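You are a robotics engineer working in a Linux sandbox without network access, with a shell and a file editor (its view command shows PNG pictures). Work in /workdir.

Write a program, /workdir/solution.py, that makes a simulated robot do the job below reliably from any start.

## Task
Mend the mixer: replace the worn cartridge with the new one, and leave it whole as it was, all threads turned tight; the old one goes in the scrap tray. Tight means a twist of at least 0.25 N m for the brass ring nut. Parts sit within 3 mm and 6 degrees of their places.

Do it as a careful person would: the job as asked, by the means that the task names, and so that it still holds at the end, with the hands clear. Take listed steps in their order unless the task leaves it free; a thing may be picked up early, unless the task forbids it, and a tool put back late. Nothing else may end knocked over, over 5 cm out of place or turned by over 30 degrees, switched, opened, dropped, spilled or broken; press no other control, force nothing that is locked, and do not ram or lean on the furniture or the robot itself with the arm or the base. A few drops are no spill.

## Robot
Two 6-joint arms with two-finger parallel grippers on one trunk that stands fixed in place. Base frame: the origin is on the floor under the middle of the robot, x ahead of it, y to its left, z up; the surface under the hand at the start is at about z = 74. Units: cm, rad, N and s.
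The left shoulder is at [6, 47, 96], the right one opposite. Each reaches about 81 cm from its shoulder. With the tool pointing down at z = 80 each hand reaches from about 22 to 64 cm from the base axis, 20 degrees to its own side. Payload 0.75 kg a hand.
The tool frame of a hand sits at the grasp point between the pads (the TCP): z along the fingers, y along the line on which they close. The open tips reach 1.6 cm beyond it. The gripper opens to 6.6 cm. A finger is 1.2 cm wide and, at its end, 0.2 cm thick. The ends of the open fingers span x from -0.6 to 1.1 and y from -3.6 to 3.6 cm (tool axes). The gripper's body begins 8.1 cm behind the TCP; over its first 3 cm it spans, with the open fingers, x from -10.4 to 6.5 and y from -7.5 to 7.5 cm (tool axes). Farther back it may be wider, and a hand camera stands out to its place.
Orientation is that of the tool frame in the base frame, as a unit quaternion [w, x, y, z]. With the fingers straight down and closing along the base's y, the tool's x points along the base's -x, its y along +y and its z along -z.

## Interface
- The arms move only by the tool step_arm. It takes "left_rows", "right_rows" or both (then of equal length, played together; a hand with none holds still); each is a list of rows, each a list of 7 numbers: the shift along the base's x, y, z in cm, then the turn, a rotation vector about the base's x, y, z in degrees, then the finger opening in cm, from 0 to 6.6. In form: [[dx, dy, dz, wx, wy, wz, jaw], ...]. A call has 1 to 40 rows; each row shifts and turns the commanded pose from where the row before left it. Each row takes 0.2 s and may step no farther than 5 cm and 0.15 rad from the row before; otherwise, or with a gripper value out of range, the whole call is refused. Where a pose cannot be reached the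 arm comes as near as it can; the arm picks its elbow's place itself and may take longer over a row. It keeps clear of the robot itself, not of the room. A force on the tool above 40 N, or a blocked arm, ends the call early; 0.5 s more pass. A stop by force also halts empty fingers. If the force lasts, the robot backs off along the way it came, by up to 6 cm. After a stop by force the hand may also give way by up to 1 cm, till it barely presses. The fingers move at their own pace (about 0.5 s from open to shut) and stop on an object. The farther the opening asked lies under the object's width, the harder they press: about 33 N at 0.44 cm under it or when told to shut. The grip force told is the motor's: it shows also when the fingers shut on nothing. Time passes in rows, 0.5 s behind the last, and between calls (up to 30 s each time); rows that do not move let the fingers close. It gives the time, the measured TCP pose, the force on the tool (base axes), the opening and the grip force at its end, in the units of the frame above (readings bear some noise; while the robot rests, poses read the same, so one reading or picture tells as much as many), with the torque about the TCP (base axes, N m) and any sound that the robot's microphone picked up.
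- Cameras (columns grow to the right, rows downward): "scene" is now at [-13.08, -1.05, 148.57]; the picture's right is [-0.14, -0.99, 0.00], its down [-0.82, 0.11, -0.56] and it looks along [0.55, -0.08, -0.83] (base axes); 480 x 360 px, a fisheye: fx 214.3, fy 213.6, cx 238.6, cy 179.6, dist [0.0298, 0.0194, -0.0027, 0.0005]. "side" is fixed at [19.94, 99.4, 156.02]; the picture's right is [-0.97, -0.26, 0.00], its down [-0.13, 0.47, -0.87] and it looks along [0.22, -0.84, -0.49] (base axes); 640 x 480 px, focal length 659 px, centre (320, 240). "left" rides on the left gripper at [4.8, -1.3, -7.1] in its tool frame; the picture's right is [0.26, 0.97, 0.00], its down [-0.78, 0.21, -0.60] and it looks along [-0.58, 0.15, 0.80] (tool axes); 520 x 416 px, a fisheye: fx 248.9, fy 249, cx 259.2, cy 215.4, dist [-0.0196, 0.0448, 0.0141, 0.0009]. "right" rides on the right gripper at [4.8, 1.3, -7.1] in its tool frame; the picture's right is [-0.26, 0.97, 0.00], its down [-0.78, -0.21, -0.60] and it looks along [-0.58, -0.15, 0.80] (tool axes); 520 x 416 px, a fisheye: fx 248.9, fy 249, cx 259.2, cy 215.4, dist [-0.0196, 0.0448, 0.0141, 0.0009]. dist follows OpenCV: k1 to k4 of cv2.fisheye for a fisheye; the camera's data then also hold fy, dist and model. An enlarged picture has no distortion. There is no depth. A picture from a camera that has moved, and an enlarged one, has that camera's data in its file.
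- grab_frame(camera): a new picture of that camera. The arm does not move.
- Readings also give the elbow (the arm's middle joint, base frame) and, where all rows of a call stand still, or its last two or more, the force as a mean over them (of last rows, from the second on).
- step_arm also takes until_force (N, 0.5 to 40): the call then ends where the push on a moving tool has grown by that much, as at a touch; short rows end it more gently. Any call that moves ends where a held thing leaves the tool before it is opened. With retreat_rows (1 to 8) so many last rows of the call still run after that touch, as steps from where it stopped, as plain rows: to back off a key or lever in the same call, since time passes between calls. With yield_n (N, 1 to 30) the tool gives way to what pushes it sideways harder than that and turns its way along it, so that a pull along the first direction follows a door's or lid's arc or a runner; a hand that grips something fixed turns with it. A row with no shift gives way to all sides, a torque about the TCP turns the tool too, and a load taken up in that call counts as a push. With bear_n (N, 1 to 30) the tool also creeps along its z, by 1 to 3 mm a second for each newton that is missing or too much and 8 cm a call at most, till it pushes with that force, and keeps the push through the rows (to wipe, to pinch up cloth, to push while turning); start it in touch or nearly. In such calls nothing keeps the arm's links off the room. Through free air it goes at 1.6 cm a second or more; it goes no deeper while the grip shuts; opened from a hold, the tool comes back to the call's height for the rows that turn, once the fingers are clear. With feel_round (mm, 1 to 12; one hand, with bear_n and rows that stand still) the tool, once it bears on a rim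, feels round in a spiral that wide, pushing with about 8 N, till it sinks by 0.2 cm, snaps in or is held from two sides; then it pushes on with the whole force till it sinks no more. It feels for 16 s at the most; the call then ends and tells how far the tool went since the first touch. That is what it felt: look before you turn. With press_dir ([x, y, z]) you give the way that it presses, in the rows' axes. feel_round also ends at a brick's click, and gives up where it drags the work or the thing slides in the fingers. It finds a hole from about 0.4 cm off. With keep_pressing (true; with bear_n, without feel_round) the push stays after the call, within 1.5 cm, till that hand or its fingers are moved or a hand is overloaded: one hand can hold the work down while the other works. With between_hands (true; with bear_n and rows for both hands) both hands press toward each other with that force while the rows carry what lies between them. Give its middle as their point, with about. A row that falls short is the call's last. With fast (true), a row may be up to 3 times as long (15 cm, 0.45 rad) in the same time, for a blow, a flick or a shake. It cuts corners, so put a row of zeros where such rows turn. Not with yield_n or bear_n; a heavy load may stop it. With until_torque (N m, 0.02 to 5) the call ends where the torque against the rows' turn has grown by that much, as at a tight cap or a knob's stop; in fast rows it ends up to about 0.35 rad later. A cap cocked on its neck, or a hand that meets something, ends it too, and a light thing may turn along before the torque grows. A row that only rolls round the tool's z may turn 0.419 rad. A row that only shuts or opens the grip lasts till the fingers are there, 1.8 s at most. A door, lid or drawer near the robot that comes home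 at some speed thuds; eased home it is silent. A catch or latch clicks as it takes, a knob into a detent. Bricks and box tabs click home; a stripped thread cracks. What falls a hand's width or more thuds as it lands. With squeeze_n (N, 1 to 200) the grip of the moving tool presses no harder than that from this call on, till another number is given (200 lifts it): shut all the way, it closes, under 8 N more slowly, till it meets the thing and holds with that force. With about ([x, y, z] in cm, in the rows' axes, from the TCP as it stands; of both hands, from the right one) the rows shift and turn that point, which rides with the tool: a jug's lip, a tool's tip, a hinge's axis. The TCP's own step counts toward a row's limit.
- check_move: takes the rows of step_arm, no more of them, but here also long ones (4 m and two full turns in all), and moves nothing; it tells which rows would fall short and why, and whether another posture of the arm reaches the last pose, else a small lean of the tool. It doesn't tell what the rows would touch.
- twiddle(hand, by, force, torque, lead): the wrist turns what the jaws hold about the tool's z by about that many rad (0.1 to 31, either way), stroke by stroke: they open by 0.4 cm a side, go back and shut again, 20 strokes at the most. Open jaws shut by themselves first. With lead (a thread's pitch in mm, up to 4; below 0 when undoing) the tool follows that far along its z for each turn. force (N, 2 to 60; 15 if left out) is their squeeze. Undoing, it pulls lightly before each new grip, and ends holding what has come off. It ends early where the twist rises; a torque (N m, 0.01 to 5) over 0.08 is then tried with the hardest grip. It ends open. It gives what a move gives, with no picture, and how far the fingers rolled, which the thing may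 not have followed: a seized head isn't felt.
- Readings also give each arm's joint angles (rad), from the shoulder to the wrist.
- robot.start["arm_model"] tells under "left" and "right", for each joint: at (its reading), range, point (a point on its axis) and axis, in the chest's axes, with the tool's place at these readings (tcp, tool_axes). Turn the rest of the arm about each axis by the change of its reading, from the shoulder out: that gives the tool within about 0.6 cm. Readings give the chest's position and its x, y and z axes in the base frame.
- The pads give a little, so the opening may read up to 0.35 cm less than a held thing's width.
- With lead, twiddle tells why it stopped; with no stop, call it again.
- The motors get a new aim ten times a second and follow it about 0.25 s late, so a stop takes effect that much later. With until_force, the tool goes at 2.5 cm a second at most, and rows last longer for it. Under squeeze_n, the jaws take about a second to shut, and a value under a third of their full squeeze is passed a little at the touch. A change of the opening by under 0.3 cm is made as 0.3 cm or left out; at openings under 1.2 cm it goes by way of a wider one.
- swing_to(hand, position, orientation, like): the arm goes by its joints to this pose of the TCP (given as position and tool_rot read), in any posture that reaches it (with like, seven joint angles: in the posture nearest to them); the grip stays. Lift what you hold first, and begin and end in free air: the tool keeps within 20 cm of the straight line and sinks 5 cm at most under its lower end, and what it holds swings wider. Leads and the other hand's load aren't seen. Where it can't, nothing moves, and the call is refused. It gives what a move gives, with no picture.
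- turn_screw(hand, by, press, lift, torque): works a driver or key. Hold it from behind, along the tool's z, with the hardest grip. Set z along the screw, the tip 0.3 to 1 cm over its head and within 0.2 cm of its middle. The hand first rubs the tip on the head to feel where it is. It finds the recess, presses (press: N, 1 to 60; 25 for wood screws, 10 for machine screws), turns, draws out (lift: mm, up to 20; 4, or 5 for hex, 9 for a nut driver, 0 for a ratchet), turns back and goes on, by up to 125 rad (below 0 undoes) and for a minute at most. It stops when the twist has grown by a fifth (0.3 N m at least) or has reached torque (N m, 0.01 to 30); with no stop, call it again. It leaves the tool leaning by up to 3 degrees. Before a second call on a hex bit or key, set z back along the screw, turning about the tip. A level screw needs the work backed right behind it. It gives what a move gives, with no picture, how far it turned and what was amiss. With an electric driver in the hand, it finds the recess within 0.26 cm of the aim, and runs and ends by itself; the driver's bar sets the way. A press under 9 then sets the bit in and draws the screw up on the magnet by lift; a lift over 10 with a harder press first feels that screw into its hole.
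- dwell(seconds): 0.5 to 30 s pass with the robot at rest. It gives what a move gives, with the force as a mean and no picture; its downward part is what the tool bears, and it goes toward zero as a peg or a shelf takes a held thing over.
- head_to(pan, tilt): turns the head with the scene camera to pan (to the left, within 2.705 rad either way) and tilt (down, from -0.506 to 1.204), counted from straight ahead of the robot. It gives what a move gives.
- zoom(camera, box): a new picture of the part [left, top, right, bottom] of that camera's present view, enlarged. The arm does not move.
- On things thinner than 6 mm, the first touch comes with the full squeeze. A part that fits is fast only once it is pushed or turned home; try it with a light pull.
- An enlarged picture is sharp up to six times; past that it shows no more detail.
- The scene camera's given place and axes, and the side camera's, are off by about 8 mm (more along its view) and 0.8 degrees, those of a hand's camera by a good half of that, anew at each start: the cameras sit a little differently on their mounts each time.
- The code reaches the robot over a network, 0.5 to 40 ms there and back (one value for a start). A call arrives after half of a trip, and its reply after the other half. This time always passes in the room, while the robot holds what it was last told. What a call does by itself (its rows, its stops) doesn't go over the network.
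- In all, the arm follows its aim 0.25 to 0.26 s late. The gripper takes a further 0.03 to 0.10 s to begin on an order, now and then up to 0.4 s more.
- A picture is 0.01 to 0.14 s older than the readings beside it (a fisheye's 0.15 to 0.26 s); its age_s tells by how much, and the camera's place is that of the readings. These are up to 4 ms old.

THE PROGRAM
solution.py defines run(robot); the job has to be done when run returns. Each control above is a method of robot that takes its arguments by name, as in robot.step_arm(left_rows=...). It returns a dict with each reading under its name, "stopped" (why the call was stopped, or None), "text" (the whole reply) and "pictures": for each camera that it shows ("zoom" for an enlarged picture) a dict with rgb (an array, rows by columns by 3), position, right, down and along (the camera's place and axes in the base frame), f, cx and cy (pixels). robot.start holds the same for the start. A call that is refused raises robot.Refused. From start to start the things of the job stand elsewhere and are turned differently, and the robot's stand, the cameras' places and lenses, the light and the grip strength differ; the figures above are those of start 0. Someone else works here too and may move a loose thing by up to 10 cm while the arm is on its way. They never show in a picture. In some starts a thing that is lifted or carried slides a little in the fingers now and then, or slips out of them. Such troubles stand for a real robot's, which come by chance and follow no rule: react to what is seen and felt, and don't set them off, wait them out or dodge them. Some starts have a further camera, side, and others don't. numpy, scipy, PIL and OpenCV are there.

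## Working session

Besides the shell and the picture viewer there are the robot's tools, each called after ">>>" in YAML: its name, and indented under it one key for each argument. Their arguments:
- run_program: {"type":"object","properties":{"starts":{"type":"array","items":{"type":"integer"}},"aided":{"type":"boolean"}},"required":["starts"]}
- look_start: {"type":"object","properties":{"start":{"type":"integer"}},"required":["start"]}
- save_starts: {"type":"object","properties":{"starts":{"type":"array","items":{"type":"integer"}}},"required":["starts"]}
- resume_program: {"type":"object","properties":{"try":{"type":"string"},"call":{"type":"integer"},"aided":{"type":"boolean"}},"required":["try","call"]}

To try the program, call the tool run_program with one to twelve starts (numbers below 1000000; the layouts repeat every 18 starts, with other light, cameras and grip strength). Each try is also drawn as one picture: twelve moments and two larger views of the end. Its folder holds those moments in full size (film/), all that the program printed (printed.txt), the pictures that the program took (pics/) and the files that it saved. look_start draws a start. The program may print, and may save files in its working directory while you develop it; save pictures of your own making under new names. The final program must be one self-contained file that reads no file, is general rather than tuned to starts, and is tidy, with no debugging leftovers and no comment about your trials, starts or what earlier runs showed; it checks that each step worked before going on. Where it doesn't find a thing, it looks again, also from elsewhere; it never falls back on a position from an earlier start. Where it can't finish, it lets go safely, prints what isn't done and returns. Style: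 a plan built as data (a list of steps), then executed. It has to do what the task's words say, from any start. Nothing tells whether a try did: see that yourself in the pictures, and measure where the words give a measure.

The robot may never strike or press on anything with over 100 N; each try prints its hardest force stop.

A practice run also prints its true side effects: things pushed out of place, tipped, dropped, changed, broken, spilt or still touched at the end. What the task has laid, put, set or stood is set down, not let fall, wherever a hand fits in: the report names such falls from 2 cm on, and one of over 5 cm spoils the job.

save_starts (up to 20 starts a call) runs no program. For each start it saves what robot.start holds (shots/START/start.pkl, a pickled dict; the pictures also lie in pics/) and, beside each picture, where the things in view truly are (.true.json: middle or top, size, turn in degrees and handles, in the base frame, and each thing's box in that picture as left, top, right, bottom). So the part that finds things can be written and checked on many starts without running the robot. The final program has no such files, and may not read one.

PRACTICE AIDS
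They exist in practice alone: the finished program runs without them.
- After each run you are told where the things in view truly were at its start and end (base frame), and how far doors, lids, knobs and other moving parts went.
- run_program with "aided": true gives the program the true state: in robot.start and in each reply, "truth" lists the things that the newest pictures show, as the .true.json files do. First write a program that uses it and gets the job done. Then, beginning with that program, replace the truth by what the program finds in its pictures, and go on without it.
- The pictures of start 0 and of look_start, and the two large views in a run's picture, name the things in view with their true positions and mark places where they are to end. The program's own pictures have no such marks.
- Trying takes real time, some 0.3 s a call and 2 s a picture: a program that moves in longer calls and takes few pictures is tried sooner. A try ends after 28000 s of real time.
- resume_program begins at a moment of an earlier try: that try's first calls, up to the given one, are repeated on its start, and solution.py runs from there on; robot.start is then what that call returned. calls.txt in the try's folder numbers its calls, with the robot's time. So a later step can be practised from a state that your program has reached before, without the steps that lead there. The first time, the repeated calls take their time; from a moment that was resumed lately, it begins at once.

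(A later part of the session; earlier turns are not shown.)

```bash
cd /workdir && ls && wc -l src/*.py && cat build.sh && cat src/a_math.py src/b_vision.py
```

```text
__pycache__
build.sh
dev
mont.py
pics
runs
shots
solution.py
src
start0
  120 src/a_math.py
  249 src/b_vision.py
  166 src/c_shapes.py
  117 src/cc_find.py
  325 src/d_arm.py
  142 src/e_bench.py
  424 src/f_job.py
 1543 total
#!/bin/bash
cd /workdir; cat src/*.py "$@" > solution.py; python3 -m py_compile solution.py
from dataclasses import dataclass, replace

import cv2
import numpy as np
from scipy.spatial.transform import Rotation

inv, norm = np.linalg.inv, np.linalg.norm
UP = np.array([0.0, 0.0, 1.0])
RNG = np.random.default_rng(0)


class Trouble(Exception):
    """A step did not work."""


class Lost(Trouble):
    """A part has slipped out of the fingers."""

    def __init__(self, part):
        super().__init__("the %s slipped out of the hand" % part.name)
        self.part = part


# ---------------------------------------------------------------- geometry

def unit(v):
    return v / (norm(v, axis=-1, keepdims=True) + 1e-12)


def frame(rot=np.eye(3), at=(0, 0, 0)):
    pose = np.eye(4)
    pose[:3, :3], pose[:3, 3] = rot, at
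    return pose


def turn(vector):
    return Rotation.from_rotvec(vector).as_matrix()


def turn_of(rot):
    return Rotation.from_matrix(rot).as_rotvec()


def twist(step):
    return frame(turn(step[3:]), step[:3])


def untwist(pose):
    return np.r_[pose[:3, 3], turn_of(pose[:3, :3])]


def shift(x=0.0, y=0.0, z=0.0):
    return frame(at=(x, y, z))


def spin(degrees):
    return frame(turn(UP * np.radians(degrees)))


def apply(pose, points):
    return np.asarray(points, float) @ pose[:3, :3].T + pose[:3, 3]


def adjoint(pose):
    rot, both = pose[:3, :3], np.zeros((6, 6))
    both[:3, :3] = both[3:, 3:] = rot
    both[:3, 3:] = np.cross(pose[:3, 3], rot.T).T
    return both


def spread(cm, degrees):
    """Covariance of a pose from its deviations along and about three axes."""
    return np.diag(np.r_[np.ones(3) * cm, np.radians(np.ones(3) * degrees)] ** 2)


def carry(cov, pose):
    return adjoint(pose) @ cov @ adjoint(pose).T


def squared_up(axes):
    u, _, v = np.linalg.svd(np.array(axes, float).T)
    return u @ v


def heading(pose):
    return np.degrees(np.arctan2(pose[..., 1, 0], pose[..., 0, 0]))


def lean(pose):
    return np.degrees(np.arccos(np.clip(pose[2, 2], -1, 1)))


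def wrap(degrees, period=360):
    return (degrees + period / 2) % period - period / 2


def upright(at, yaw=0.0):
    return shift(*at) @ spin(yaw)


def pitch(degrees):
    return frame(turn([0, np.radians(degrees), 0]))


def apart(one, other):
    """The distance and the angle between two poses."""
    step = untwist(inv(one) @ other)
    return norm(step[:3]), np.degrees(norm(step[3:]))


def between(poses, cm):
    """Poses along the straight lines through the given ones, without the first."""
    for last, pose in zip(poses, poses[1:]):
        step, swing = pose[:3, 3] - last[:3, 3], turn_of(pose[:3, :3] @ last[:3, :3].T)
        count = int(max(norm(step) / cm, norm(swing) / 0.13)) + 1
        for part in np.arange(1, count + 1) / count:
            yield frame(turn(swing * part) @ last[:3, :3], last[:3, 3] + step * part)


DOWN = frame(np.diag([-1.0, 1.0, -1.0]))     # the tool pointing down, its camera looking along x


# ---------------------------------------------------------------- pictures

class View:
    """A picture with its lens; points are in the camera's own axes."""

    def __init__(self, picture):
        self.rgb = picture["rgb"]
        self.size = np.array(self.rgb.shape[1::-1])
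        self.focal = np.array([picture["f"], picture.get("fy", picture["f"])], float)
        self.centre = np.array([picture["cx"], picture["cy"]]) - 0.5
        self.dist = picture["dist"] if picture.get("model") == "fisheye" else None
        self.told = frame(squared_up([picture[k] for k in ("right", "down", "along")]), picture["position"])
        self.pose = self.told
        self.log = cv2.GaussianBlur(np.log(self.rgb.astype(np.float32) + 25), (0, 0), 0.6)
        self.rim = np.zeros(self.rgb.shape[:2], bool)
        if self.dist is not None:
            black = cv2.erode((self.rgb.max(2) < 8).astype(np.uint8), np.ones((5, 5)))
            rows, cols = np.indices(black.shape)
            black[np.hypot(cols - self.centre[0], rows - self.centre[1]) < 0.45 * self.size[0]] = 0
            self.rim = cv2.dilate(black, np.ones((15, 15))) > 0
        self.hidden = self.rim

    def bend(self, angle):
        return angle * np.polyval(np.r_[self.dist[::-1], 1], angle * angle)

    def pixels(self, points):
        if self.dist is None:
            return self.centre + self.focal * points[..., :2] / np.maximum(points[..., 2:], 1e-2)
        off = norm(points[..., :2], axis=-1, keepdims=True) + 1e-9
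        angle = np.minimum(np.arctan2(off, points[..., 2:]), 1.6)
        return self.centre + self.focal * points[..., :2] / off * self.bend(angle)

    def rays(self, pixels):
        flat = (np.asarray(pixels, float) - self.centre) / self.focal
        if self.dist is None:
            return unit(np.concatenate([flat, np.ones_like(flat[..., :1])], -1))
        off, angles = norm(flat, axis=-1, keepdims=True) + 1e-9, np.linspace(0, 1.6, 800)
        angle = np.interp(off, np.maximum.accumulate(self.bend(angles)), angles)
        return np.concatenate([flat / off * np.sin(angle), np.cos(angle)], -1)

    def project(self, points):
        return self.pixels(apply(inv(self.pose), points))

    def on_plane(self, pixels, z):
        rays, eye = self.rays(pixels) @ self.pose[:3, :3].T, self.pose[:3, 3]
        return eye + rays * (z - eye[2]) / np.minimum(rays[..., 2:], -1e-3)

    def shows(self, pixels):
        inside = ((pixels > 2) & (pixels < self.size - 3)).all(-1)
        at = np.clip(np.round(pixels), 0, self.size - 1).astype(int)
        return inside & ~self.hidden[at[..., 1], at[..., 0]]

    def sample(self, image, pixels):
        pixels = pixels.astype(np.float32)
        return cv2.remap(image, pixels[..., 0], pixels[..., 1], cv2.INTER_LINEAR, borderMode=cv2.BORDER_REPLICATE)

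    def box(self, points, least):
        """A square of the picture round these points, at least so many pixels wide."""
        pixels = self.project(points) + 0.5
        half = np.clip(np.ptp(pixels, axis=0).max() / 2, least / 2, self.size.min() / 2)
        middle = np.clip((pixels.min(0) + pixels.max(0)) / 2, half, self.size - half)
        return [int(edge) for edge in (*middle - half, *middle + half)]

    def hide_part(self, part, pose):
        for points in part.skin(0.15):
            self.hide(apply(inv(self.pose) @ pose, points), 2)

    def hide(self, points, margin):
        """Leave out the convex outline of these points (camera's axes) from now on."""
        hull = cv2.convexHull(np.clip(self.pixels(points), -3000, 3000).round().astype(np.int32))
        mask = cv2.fillConvexPoly(np.zeros(self.hidden.shape, np.uint8), hull, 1)
        self.hidden = self.hidden | (cv2.polylines(mask, [hull], True, 1, 2 * margin) > 0)


# ---------------------------------------------------------------- fitting outlines
# A shape is a function of the eye's place. It gives its visible edges as (points, directions, kind).
# Each edge runs counter-clockwise round its inside as the eye sees it; kind tells what the inside is.

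def line(a, b, count):
    a, b = np.array(a, float), np.array(b, float)
    return a + (b - a) * (np.arange(count)[:, None] + 0.5) / count, np.tile(unit(b - a), (count, 1))


def arc(radius, z, middle, half, count):
    angle = middle + half * (2 * (np.arange(count) + 0.5) / count - 1)
    cos, sin = np.cos(angle), np.sin(angle)
    return np.c_[radius * cos, radius * sin, np.full(count, z)], np.c_[-sin, cos, 0 * cos]


def flanks(a, b, radius, eye, count):
    """The two outlines of a round bar from a to b."""
    a, b = np.array(a, float), np.array(b, float)
    along = unit(b - a)
    toward = eye - a - along * ((eye - a) @ along)
    cos = min(radius / norm(toward), 1.0)
    mid, side = radius * cos * unit(toward), radius * np.sqrt(1 - cos ** 2) * np.cross(along, unit(toward))
    return [line(a + mid + side, b + mid + side, count), line(b + mid - side, a + mid - side, count)]


def behind_bar(points, eye, a, b, radius):
    a, b = np.array(a, float), np.array(b, float)
    along, start, way = unit(b - a), points - a, eye - points
    z, dz = start @ along, way @ along + 1e-9
    start, way = start - np.outer(z, along), way - np.outer(dz, along)
    aa, bb = (way * way).sum(1) + 1e-12, (start * way).sum(1)
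    disc = bb * bb - aa * ((start * start).sum(1) - radius ** 2)
    root, ends = np.sqrt(np.maximum(disc, 0)), np.sort([-z / dz, (norm(b - a) - z) / dz], axis=0)
    first = np.maximum(np.maximum((-bb - root) / aa, ends[0]), 0)
    return (disc > 0) & (np.minimum(np.minimum((root - bb) / aa, ends[1]), 1) > first)


def unhidden(edges, eye, bars):
    left = []
    for points, directions, kind in edges:
        free = np.ones(len(points), bool)
        for bar in bars:
            free &= ~behind_bar(points, eye, *bar)
        left.append((points[free], directions[free], kind))
    return left


KINDS = {"dark": (0.33, 0.33, 0.33), "light": (-0.33, -0.33, -0.33), "blue": (0.6, 0.0, -0.6),
         "red": (-0.8, 0.8, 0.0), "brass": (-0.4, -0.5, 0.9), "grey": (0.9, 0.0, -0.9)}


def edge_strength(slopes, kind):
    if kind == "any":
        return norm(slopes, axis=-1) / 1.73
    return np.maximum(slopes @ np.array(KINDS[kind], np.float32), 0)


def pixel_rates(view, pose, points):
    """Pixels of points, and how they move with a twist of the pose."""
    pixels, rates = view.pixels(apply(pose, points)), np.empty((len(points), 2, 6))
    for k, axis in enumerate(np.eye(3) * 1e-4):
        rates[:, :, k] = view.pixels(apply(pose, points + axis)) - pixels
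        rates[:, :, k + 3] = view.pixels(apply(pose, points + np.cross(axis, points))) - pixels
    return pixels, rates * 1e4


class Probe:
    """The edge strengths across a shape's outline, up to some pixels to each side."""

    def __init__(self, view, pose, shape, reach):
        edges = [edge for edge in shape(inv(pose)[:3, 3]) if len(edge[0])]
        points, directions = (np.vstack([edge[k] for edge in edges] + [np.zeros((1, 3))]) for k in (0, 1))
        kinds = np.array([kind for some, _, kind in edges for _ in some] + [""])
        pixels, rates = pixel_rates(view, pose, points)
        along = unit(np.einsum("nij,nj->ni", rates[:, :, :3], directions))
        across = np.c_[-along[:, 1], along[:, 0]]
        steps = np.arange(-reach - 1, reach + 1.01, 0.5)
        spots = pixels[:, None] + steps[:, None] * across[:, None]
        colours = sum(view.sample(view.log, spots + k * along[:, None]) for k in range(-2, 3)) / 5
        slopes = colours[:, 2:] - colours[:, :-2]
        strength = np.zeros(slopes.shape[:2])
        for kind in set(kinds) - {""}:
            strength[kinds == kind] = edge_strength(slopes[kinds == kind], kind)
        strength *= view.shows(spots[:, 1:-1])
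        seen = view.shows(pixels) & (kinds != "")
        self.pixels, self.across, self.steps = pixels[seen], across[seen], steps[1:-1]
        self.rates, self.strength = np.einsum("ni,nik->nk", across, rates)[seen], strength[seen]
        self.peaks, mid = np.zeros_like(self.strength), self.strength[:, 1:-1]
        self.peaks[:, 1:-1] = mid * (mid >= self.strength[:, :-2]) * (mid > self.strength[:, 2:])
        self.count = int(seen.sum())


def clearness(strength, level=0.04):
    return strength ** 2 / (strength ** 2 + level ** 2)


def likely_poses(view, guess, cov, shape):
    """A few poses near the guess at which many edges of the picture lie on the outline."""
    probe = Probe(view, guess, shape, 1)
    if probe.count < 8:
        return [guess]
    play = np.sqrt(np.einsum("ni,ij,nj->n", probe.rates, cov, probe.rates))
    probe = Probe(view, guess, shape, np.clip(np.ceil(3 * np.percentile(play, 90)), 4, 70))
    values, vectors = np.linalg.eigh(cov)
    scale = vectors * np.sqrt(np.maximum(values, 0))
    rates, clear, rows = probe.rates @ scale, clearness(probe.peaks), np.arange(probe.count)
    metric = rates.T @ rates / probe.count + 1e-9 * np.eye(6)
    trials, width = np.vstack([np.zeros(6), 1.2 * RNG.normal(size=(2500, 6))]), max(0.3 * np.median(play), 1.0)
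    while True:
        half = int(6 * width)
        padded, merit = np.pad(clear, ((0, 0), (half, half))), np.zeros_like(clear)
        for k in range(2 * half + 1):
            merit = np.maximum(merit, padded[:, k:k + clear.shape[1]] * np.exp(-(k - half) ** 2 / (8 * width ** 2)))
        merit[:, [0, -1]] = 0
        stride = 1.5 * np.linalg.cholesky(inv(6 * metric / width ** 2 + 4 * np.eye(6)))
        for _ in range(4):
            at = np.clip(np.round((trials @ rates.T - probe.steps[0]) * 2).astype(int), 0, clear.shape[1] - 1)
            ranked = trials[np.argsort(0.5 * (trials ** 2).sum(1) - merit[rows, at].sum(1))[:400]]
            apart, free, best = ranked @ np.linalg.cholesky(metric), np.ones(len(ranked), bool), []
            while free.any() and len(best) < 20:
                best.append(np.argmax(free))
                free &= norm(apart - apart[best[-1]], axis=1) > width
            best = ranked[best]
            trials = np.vstack([best, np.repeat(best, 40, 0) + RNG.normal(size=(40 * len(best), 6)) @ stride.T])
        if width <= 1.0:
            return [guess @ twist(scale @ trial) for trial in best[:4]]
        width = max(width / 2, 1.0)


class Fit:
    """A shape's pose in the camera's axes, drawn to the nearest edges of the picture."""

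    def __init__(self, view, pose, guess, cov, shape):
        self.pose, self.info, self.score, self.share, self.count = pose, np.zeros((6, 6)), 0.0, 0.0, 0
        self.cov = cov
        prior = inv(cov)
        for reach in (3, 2, 2, 1.5):
            probe = Probe(view, self.pose, shape, 3)
            if probe.count < 6:
                return
            merit = clearness(probe.peaks, 0.06) * np.exp(-(probe.steps / reach) ** 2)
            rows, at = np.arange(probe.count), np.clip(merit.argmax(1), 1, len(probe.steps) - 2)
            a, b, c = (probe.strength[rows, at + k] for k in (-1, 0, 1))
            offsets = probe.steps[at] + np.clip(0.25 * (a - c) / np.minimum(a - 2 * b + c, -1e-9), -0.3, 0.3)
            clear = (merit.max(1) > 0.02) * clearness(b)
            strayed, step = untwist(inv(guess) @ self.pose), np.zeros(6)
            for _ in range(5):
                misses = offsets - probe.rates @ step
                weighted = probe.rates.T * clear / (1 + (misses / (0.3 * reach)) ** 2) ** 2 / 0.8 ** 2
                step = np.linalg.solve(weighted @ probe.rates + prior, weighted @ offsets - prior @ strayed)
            self.pose = self.pose @ twist(step)
        self.info, self.count = weighted @ probe.rates, probe.count
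        self.cov = inv(self.info + prior)
        self.pixels, self.matches = probe.pixels, clear * np.exp(-0.5 * (misses / 0.6) ** 2)
        strayed = untwist(inv(guess) @ self.pose)
        self.score, self.share = self.matches.sum() - 0.5 * strayed @ prior @ strayed, self.matches.mean()


def fit(view, guess, cov, shape):
    fits = [Fit(view, pose, guess, cov, shape) for pose in likely_poses(view, guess, cov, shape)]
    return max(fits, key=lambda one: one.score)


def pinned(view, guess, cov, points, pixels, slack):
    """The guess and its covariance, given that these points show at these pixels."""
    pose = guess
    for _ in range(5):
        seen, rates = pixel_rates(view, pose, points)
        rates = rates.reshape(-1, 6) / slack
        narrowed = inv(inv(cov) + rates.T @ rates)
        pull = rates.T @ (pixels - seen).ravel() / slack - inv(cov) @ untwist(inv(guess) @ pose)
        pose = pose @ twist(narrowed @ pull)
    return pose, narrowed
```

```bash
cd /workdir && cat src/c_shapes.py src/cc_find.py
```

```text
# ---------------------------------------------------------------- the things (cm)
# The mixer's axes stand on the table under its body, x along the spout. A part's axes stand at its foot.

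TABLE = 74.0
BLOCK = (4.99, 7.495, 4.43)
SPOUT = ((0, 0, 6.373), (18.5, 0, 13.094))
LEVER_ARM = ((2.3, 0, 1.8), (8.6, 0, 3.2))
DOTS = np.array([[0, -0.7, 2.53], [0, 0.7, 2.53]])
LUGS = np.array([[-1.68, 0, 2.9], [1.68, 0, 2.9]])
THREAD = 0.45           # how far the ring nut rises till it is free: three turns
TRAY_FLOOR = 0.4
BLUE, RED, YELLOW, LIGHT = np.array([[-1, 0, 1], [1, -1.6, 0.6], [-0.3, 1.3, -1], [0.33, 0.33, 0.33]], np.float32)


def ring(radius, z, count, kind="any"):
    return *arc(radius, z, 0, np.pi, count), kind


def near_rim(radius, z, eye, count, kind="any"):
    return *arc(radius, z, np.arctan2(eye[1], eye[0]), 1.4, count), kind


def walls(radius, low, high, eye, count):
    return [(*flank, "any") for flank in flanks((0, 0, low), (0, 0, high), radius, eye, count)]


def rim_bars(x, y, z, radius):
    corners = [(x, -y, z), (x, y, z), (-x, y, z), (-x, -y, z)]
    return [(corners[k], corners[(k + 1) % 4], radius) for k in range(4)]


def oblong(x, y, z, counts):
    return [(*line(a, b, counts[k % 2]), "any") for k, (a, b, _) in enumerate(rim_bars(x, y, z, 0))]


def post(radius, low, high):
    return (0, 0, low), (0, 0, high), radius


def mixer_edges(eye):
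    a, b = np.array(SPOUT)
    return [*oblong(*BLOCK, (26, 18)), near_rim(2.911, 4.96, eye, 24, "light"), *walls(2.6, 5.5, 11, eye, 10),
            *[(*flank, "any") for flank in flanks(a + 0.19 * (b - a), a + 0.84 * (b - a), 1.091, eye, 24)],
            ring(2.6, 11.2, 48), near_rim(1.845, 11.2, eye, 16), *walls(1.845, 11.4, 13, eye, 4),
            ring(1.845, 13.2, 36), ring(1.639, 13.2, 36)]


def cartridge_edges(eye):
    edges = [near_rim(1.5, 0.1, eye, 20), *walls(1.5, 0.2, 3.3, eye, 12), ring(1.5, 3.43, 32), ring(1.418, 3.595, 32),
             near_rim(1.05, 3.595, eye, 12), *walls(1.05, 3.9, 4.8, eye, 4), ring(1.05, 4.883, 28), ring(0.95, 5.0, 28),
             *oblong(0.441, 0.441, 6.745, (7, 7))]
    edges += [edge for edge in oblong(0.46, 0.46, 5.03, (7, 7)) if (eye - edge[0][0]) @ np.cross(edge[1][0], UP) > 0]
    for x in (1, -1):
        edges.append((*line((1.81 * x, -0.16, 3.27), (1.81 * x, 0.16, 3.27), 3), "any"))
        for y in (1, -1):
            edges += [(*line(a, b, count), "any") for a, b, count in (
                ((0.436 * x, 0.436 * y, 5.1), (0.436 * x, 0.436 * y, 6.6), 6),
                ((1.53 * x, 0.205 * y, 3.27), (1.78 * x, 0.205 * y, 3.27), 2),
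                ((1.81 * x, 0.205 * y, 3.22), (1.81 * x, 0.205 * y, 2.44), 3))]
    return edges


def nut_edges(eye):
    return [ring(2.155, 1.99, 48), ring(2.215, 1.92, 48), ring(1.107, 1.99, 40), near_rim(2.19, 0, eye, 20)]


def dome_edges(eye):
    return [ring(1.132, 4.0, 50), near_rim(2.604, 3.134, eye, 30), near_rim(2.6, 0.05, eye, 20),
            *walls(2.6, 0.2, 3.0, eye, 6)]


def lever_edges(eye):
    edges = [ring(2.096, 2.3, 48), ring(1.9, 2.505, 40), near_rim(2.096, 0, eye, 20), *walls(2.096, 0.2, 2.1, eye, 5)]
    for dot, kind in zip(DOTS, ("red", "blue")):
        points, directions, _ = ring(0.297, 0, 14)
        edges.append((points + dot, directions, kind))
    return edges


def tray_edges(eye):
    edges = []
    for points, directions, _ in oblong(5.4, 4.4, 0, (20, 24)):
        far = (eye - points[0]) @ np.cross(directions[0], UP) < 0
        edges.append((points[2:-2] + UP * (2.4 if far else 0.1), directions[2:-2], "red"))
    return edges


@dataclass(eq=False)
class Part:
    name: str
    edges: object           # its outline, as a function of the eye's place
    bars: list              # round bars that fill it
    home: float = 0.0       # height of its foot in the whole mixer
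    meets: float = 0.0      # height above home at which it first meets the mixer
    grip: float = 0.0       # height above the foot at which the hand takes it
    width: float = 0.0      # its width there
    period: int = 0         # degrees after which it is the same again; 0 if it is round
    yaws: tuple = (0,)      # turns to try in looking for it
    patch: tuple = ()       # its colour: a tint, least and most excess over the table's, height, outer and inner radius

    def shape(self, eye):
        return unhidden(self.edges(eye), eye, self.bars)

    def skin(self, wider=0.0):
        """Points on the surface of each of its bars."""
        skins = []
        for a, b, radius in self.bars:
            a, b = np.array(a, float), np.array(b, float)
            side = unit(np.cross(b - a, [0.3, 1, 0]))
            rim = ring(radius + wider, 0, 4 + int(4 * radius))[0][:, :2] @ [side, np.cross(unit(b - a), side)]
            skins.append((np.linspace(a, b, int(norm(b - a) / 1.8) + 2)[:, None] + rim).reshape(-1, 3))
        return skins


MIXER = Part("mixer", mixer_edges, [post(2.55, 4.5, 11.15), post(1.8, 11.15, 13.1), (*SPOUT, 1.05),
                                    *rim_bars(4.6, 7.1, 3.9, 0.4), ((0, -10, 0), (0, 10, 0), 1.0)])
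NEW = Part("new cartridge", cartridge_edges, [post(1.47, 0, 3.4), post(1.0, 3.4, 4.85), post(0.5, 4.85, 6.7)],
           home=10.2, meets=3.0, grip=5.5, width=2.1, period=180, yaws=(0, 45), patch=(BLUE, 0.65, 3, 3.0, 1.3, -1))
WORN = replace(NEW, name="worn cartridge", patch=(BLUE, 0.12, 0.65, 3.0, 1.3, -1))
NUT = Part("ring nut", nut_edges, [post(2.13, 0, 1.88)],
           home=12.2, meets=2.6, grip=2.05, width=4.45, patch=(YELLOW, 0.2, 3, 1.9, 2.1, 1.2))
DOME = Part("dome cover", dome_edges, [post(2.55, -0.05, 3.0), post(1.9, 3.0, 3.6)],
            home=11.2, meets=3.0, grip=2.5, width=5.2, patch=(BLUE, 0.15, 0.65, 3.8, 2.1, 1.2))
LEVER = Part("lever", lever_edges, [post(2.04, 0, 2.25), (*LEVER_ARM, 0.9)],
             home=15.57, meets=1.4, grip=2.0, width=4.2, period=360)
TRAY = Part("scrap tray", tray_edges, rim_bars(5.1, 4.1, 2.0, 0.25),
            period=180, yaws=(0, 45, 90, 135), patch=(RED, 0.3, 3, 1.2, 5.0, -1))


def mixer_shape(heights, doubtful=None):
    """The mixer with parts at these heights. A cartridge has play in it, so its own edges are left out."""
    bars = MIXER.bars[:3] + [(a + UP * z, b + UP * z, r) for part, z in heights.items() for a, b, r in part.bars]

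    def shape(eye):
        edges = mixer_edges(eye)
        for part, z in heights.items():
            if part not in (WORN, NEW, doubtful):
                edges += [(points + UP * z, *rest) for points, *rest in part.edges(eye - UP * z)]
        return unhidden(edges, eye, bars)
    return shape


def finger_shape(gap):
    edges = []
    for side in (1, -1):
        near, far = np.array([0.861, side * gap / 2, 1.6]), np.array([-0.101, side * gap / 2, 1.6])
        outer = near + [0, side * 0.234, 0]
        out, back = np.array([0.208, side * 0.413, -1]), np.array([-0.356, side * 0.098, -1])
        for points, directions in (line(outer + 0.15 * out, outer + 2.2 * out, 14),
                                   line(far + 5 * back, far + 0.2 * back, 20),
                                   line(0.85 * far + 0.15 * near, 0.15 * far + 0.85 * near, 6)):
            edges.append((points, -side * directions, "dark"))
    return lambda eye: edges


def finger_hulls(gap):
    wedge = np.array([[0.86, 0, 1.6], [-0.1, 0, 1.6], [0.86, 0.24, 1.6], [-0.1, 0.24, 1.6], [-3.2, 0.85, -7],
                      [1.9, 0.5, -3.4], [1.9, 2.3, -3.4], [1.9, 2.4, -7]])
    knuckle = np.array([[x, y, z] for x, z in ((1.6, -2.5), (2.6, -3.2), (3.1, -4.3), (2.8, -6.3), (0, -6.3))
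                        for y in (0.5, 2.5)])
    for side in (1, -1):
        for part in (wedge, knuckle):
            part = (part + [0, gap / 2, 0]) * [1, side, 1]
            yield np.vstack([part * k + part[:, None] * (1 - k) for k in (0, 0.25, 0.5)]).reshape(-1, 3)


# ---------------------------------------------------------------- finding things by their colour

class Chart:
    """A picture laid flat on a level plane, as a square of cells."""

    def __init__(self, view, middle, half, cell):
        steps, self.cell = np.arange(-half, half + cell / 2, cell), cell
        self.points = np.stack(np.meshgrid(steps, steps, [0.0], indexing="ij"), -1)[:, :, 0] + middle
        pixels = view.project(self.points)
        self.seen, self.log = view.shows(pixels), view.sample(view.log, pixels)

    def disc(self, outer, inner=-1.0):
        steps = np.arange(-int(outer / self.cell), int(outer / self.cell) + 1) * self.cell
        off = np.hypot(*np.meshgrid(steps, steps))
        return ((off <= outer) & (off >= inner)).astype(np.uint8)

    def mean(self, tint, outer, inner=-1.0):
        """A tint's mean over a disc or ring round each cell; not a number where little of that is seen."""
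        kernel, seen = self.disc(outer, inner).astype(np.float32), self.seen.astype(np.float32)
        total, share = (cv2.filter2D(a, -1, kernel / kernel.sum()) for a in (self.log @ tint * seen, seen))
        return np.where(share > 0.45, total / np.maximum(share, 0.45), np.nan)

    def peaks(self, merit, least, apart, count):
        merit, found = np.nan_to_num(merit, nan=-9), []
        while len(found) < count and merit.max() > least:
            at = np.unravel_index(merit.argmax(), merit.shape)
            found.append((merit[at], self.points[at]))
            merit[norm(self.points - self.points[at], axis=-1) < apart] = -9
        return found

    def patches(self, mask, thinnest):
        """The joined areas of a mask, without what is thinner than so many cm; the largest first."""
        mask = cv2.morphologyEx((mask & self.seen).astype(np.uint8), cv2.MORPH_OPEN, self.disc(thinnest / 2))
        count, labels = cv2.connectedComponents(mask)
        return sorted((labels == k for k in range(1, count)), key=lambda patch: -patch.sum())


def lever_guesses(view, middle, half):
    """Poses of a lever standing at the height of middle, by its red and its blue dot."""
    chart = Chart(view, middle + UP * DOTS[0, 2], half, 0.1)
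    dull = np.nanpercentile(chart.mean(LIGHT, 1.0), 70) - chart.mean(LIGHT, 0.9, 0.45)
    red, blue = (chart.peaks(np.minimum(chart.mean(tint, 0.25) - chart.mean(tint, 0.9, 0.45), dull + 0.1), 0.12, 0.7, 25)
                 for tint in (RED, BLUE))
    pairs = sorted(((one * other, a, b) for one, a in red for other, b in blue if 1.1 < norm(a - b) < 1.75),
                   key=lambda pair: -pair[0])
    return [upright((a + b) / 2 - UP * DOTS[0, 2], np.degrees(np.arctan2(*(b - a)[1::-1])) - 90) for _, a, b in pairs[:3]]


def guesses(view, part, middle, half):
    """Poses on the table at which a part's colours show, within half cm of middle."""
    if part is LEVER:
        return lever_guesses(view, middle, half)
    tint, least, most, height, outer, inner = part.patch
    chart = Chart(view, middle + UP * height, half, max(outer / 12, half / 100, 0.2))
    merit = chart.mean(tint, outer, inner)
    if np.isnan(merit).all():
        return []
    merit = np.minimum(merit - np.nanmedian(merit), np.fmin(merit - chart.mean(tint, outer + 4, outer + 1.5) + 0.1, 9))
    return [upright(at - UP * height) for level, at in chart.peaks(merit, least, 2 * outer + 1, 10) if level < most]


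def closer(camera, view, part, rough):
    """A part's fit in an enlarged picture, after a rough one in the view."""
    pose = view.pose @ rough.pose
    close = camera.enlarge(apply(pose, np.vstack(part.skin(0.7))))
    guess, cov = inv(close.pose) @ pose, 6 * rough.cov + spread(0.04, (0.4, 0.4, 4 if part.period else 0.1))
    return close, fit(close, guess, cov, part.shape)


def lugs_sorted_out(view, found):
    """A cartridge's fit or the one a quarter turn on, whichever has the lugs right."""
    def merit(one):
        return one.score + 5 * np.mean(view.sample(view.log, view.pixels(apply(one.pose, LUGS))[None]) @ BLUE)
    cov, turned = spread(0.05, 1.0), found.pose @ spin(90)
    return max((Fit(view, pose, pose, cov, NEW.shape) for pose in (found.pose, turned)), key=merit)


def stood(view, pose):
    """A pose in the camera's axes, slid along the line of sight and set upright on the table."""
    return upright(view.on_plane(view.pixels(pose[:3, 3]), TABLE), heading(view.pose @ pose))


def nearest_border(view, start, way, swing, stretch, tint):
    """The nearest long straight edge on the table at which a tint jumps, going from a point roughly a given way.

    It is looked for within stretch to the sides. The result stands on it, with x pointing on.
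    """
    out, found = np.arange(5, 46, 0.3), []
    grid = np.stack(np.meshgrid(out, np.arange(*stretch), [0.0], indexing="ij"), -1)[:, :, 0]
    for angle in way + np.arange(-swing, swing + 0.1, 1.0):
        pixels = view.project(apply(upright(start, angle), grid))
        values = view.sample(view.log, pixels) @ tint
        jump = (values[4:] - values[:-4]) * view.shows(pixels[2:-2])
        level = np.percentile(np.lib.stride_tricks.sliding_window_view(jump, 26, axis=1), 25, axis=-1).max(1)
        found += [(out[k + 2], np.clip(jump[k], 0, 2).mean(), angle) for k in np.flatnonzero(level > 1)]
    if not found:
        return None
    off, _, angle = max((one for one in found if one[0] < min(found)[0] + 2), key=lambda one: one[1])
    return upright(start, angle) @ shift(off)


class Head:
    """The scene camera, turned to the table."""

    def __init__(self, robot):
        self.robot = robot
        robot.head_to(pan=0, tilt=0.95)
        robot.dwell(seconds=0.6)
        self.wide = View(robot.grab_frame(camera="scene")["pictures"]["scene"])

    def enlarge(self, points):
        return View(self.robot.zoom(camera="scene", box=self.wide.box(points, 60))["pictures"]["zoom"])

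    def look(self, middle, half):
        return self.enlarge(middle + half * np.array([[x, y, 0] for x in (-1, 1) for y in (-1, 0, 1)]))
```

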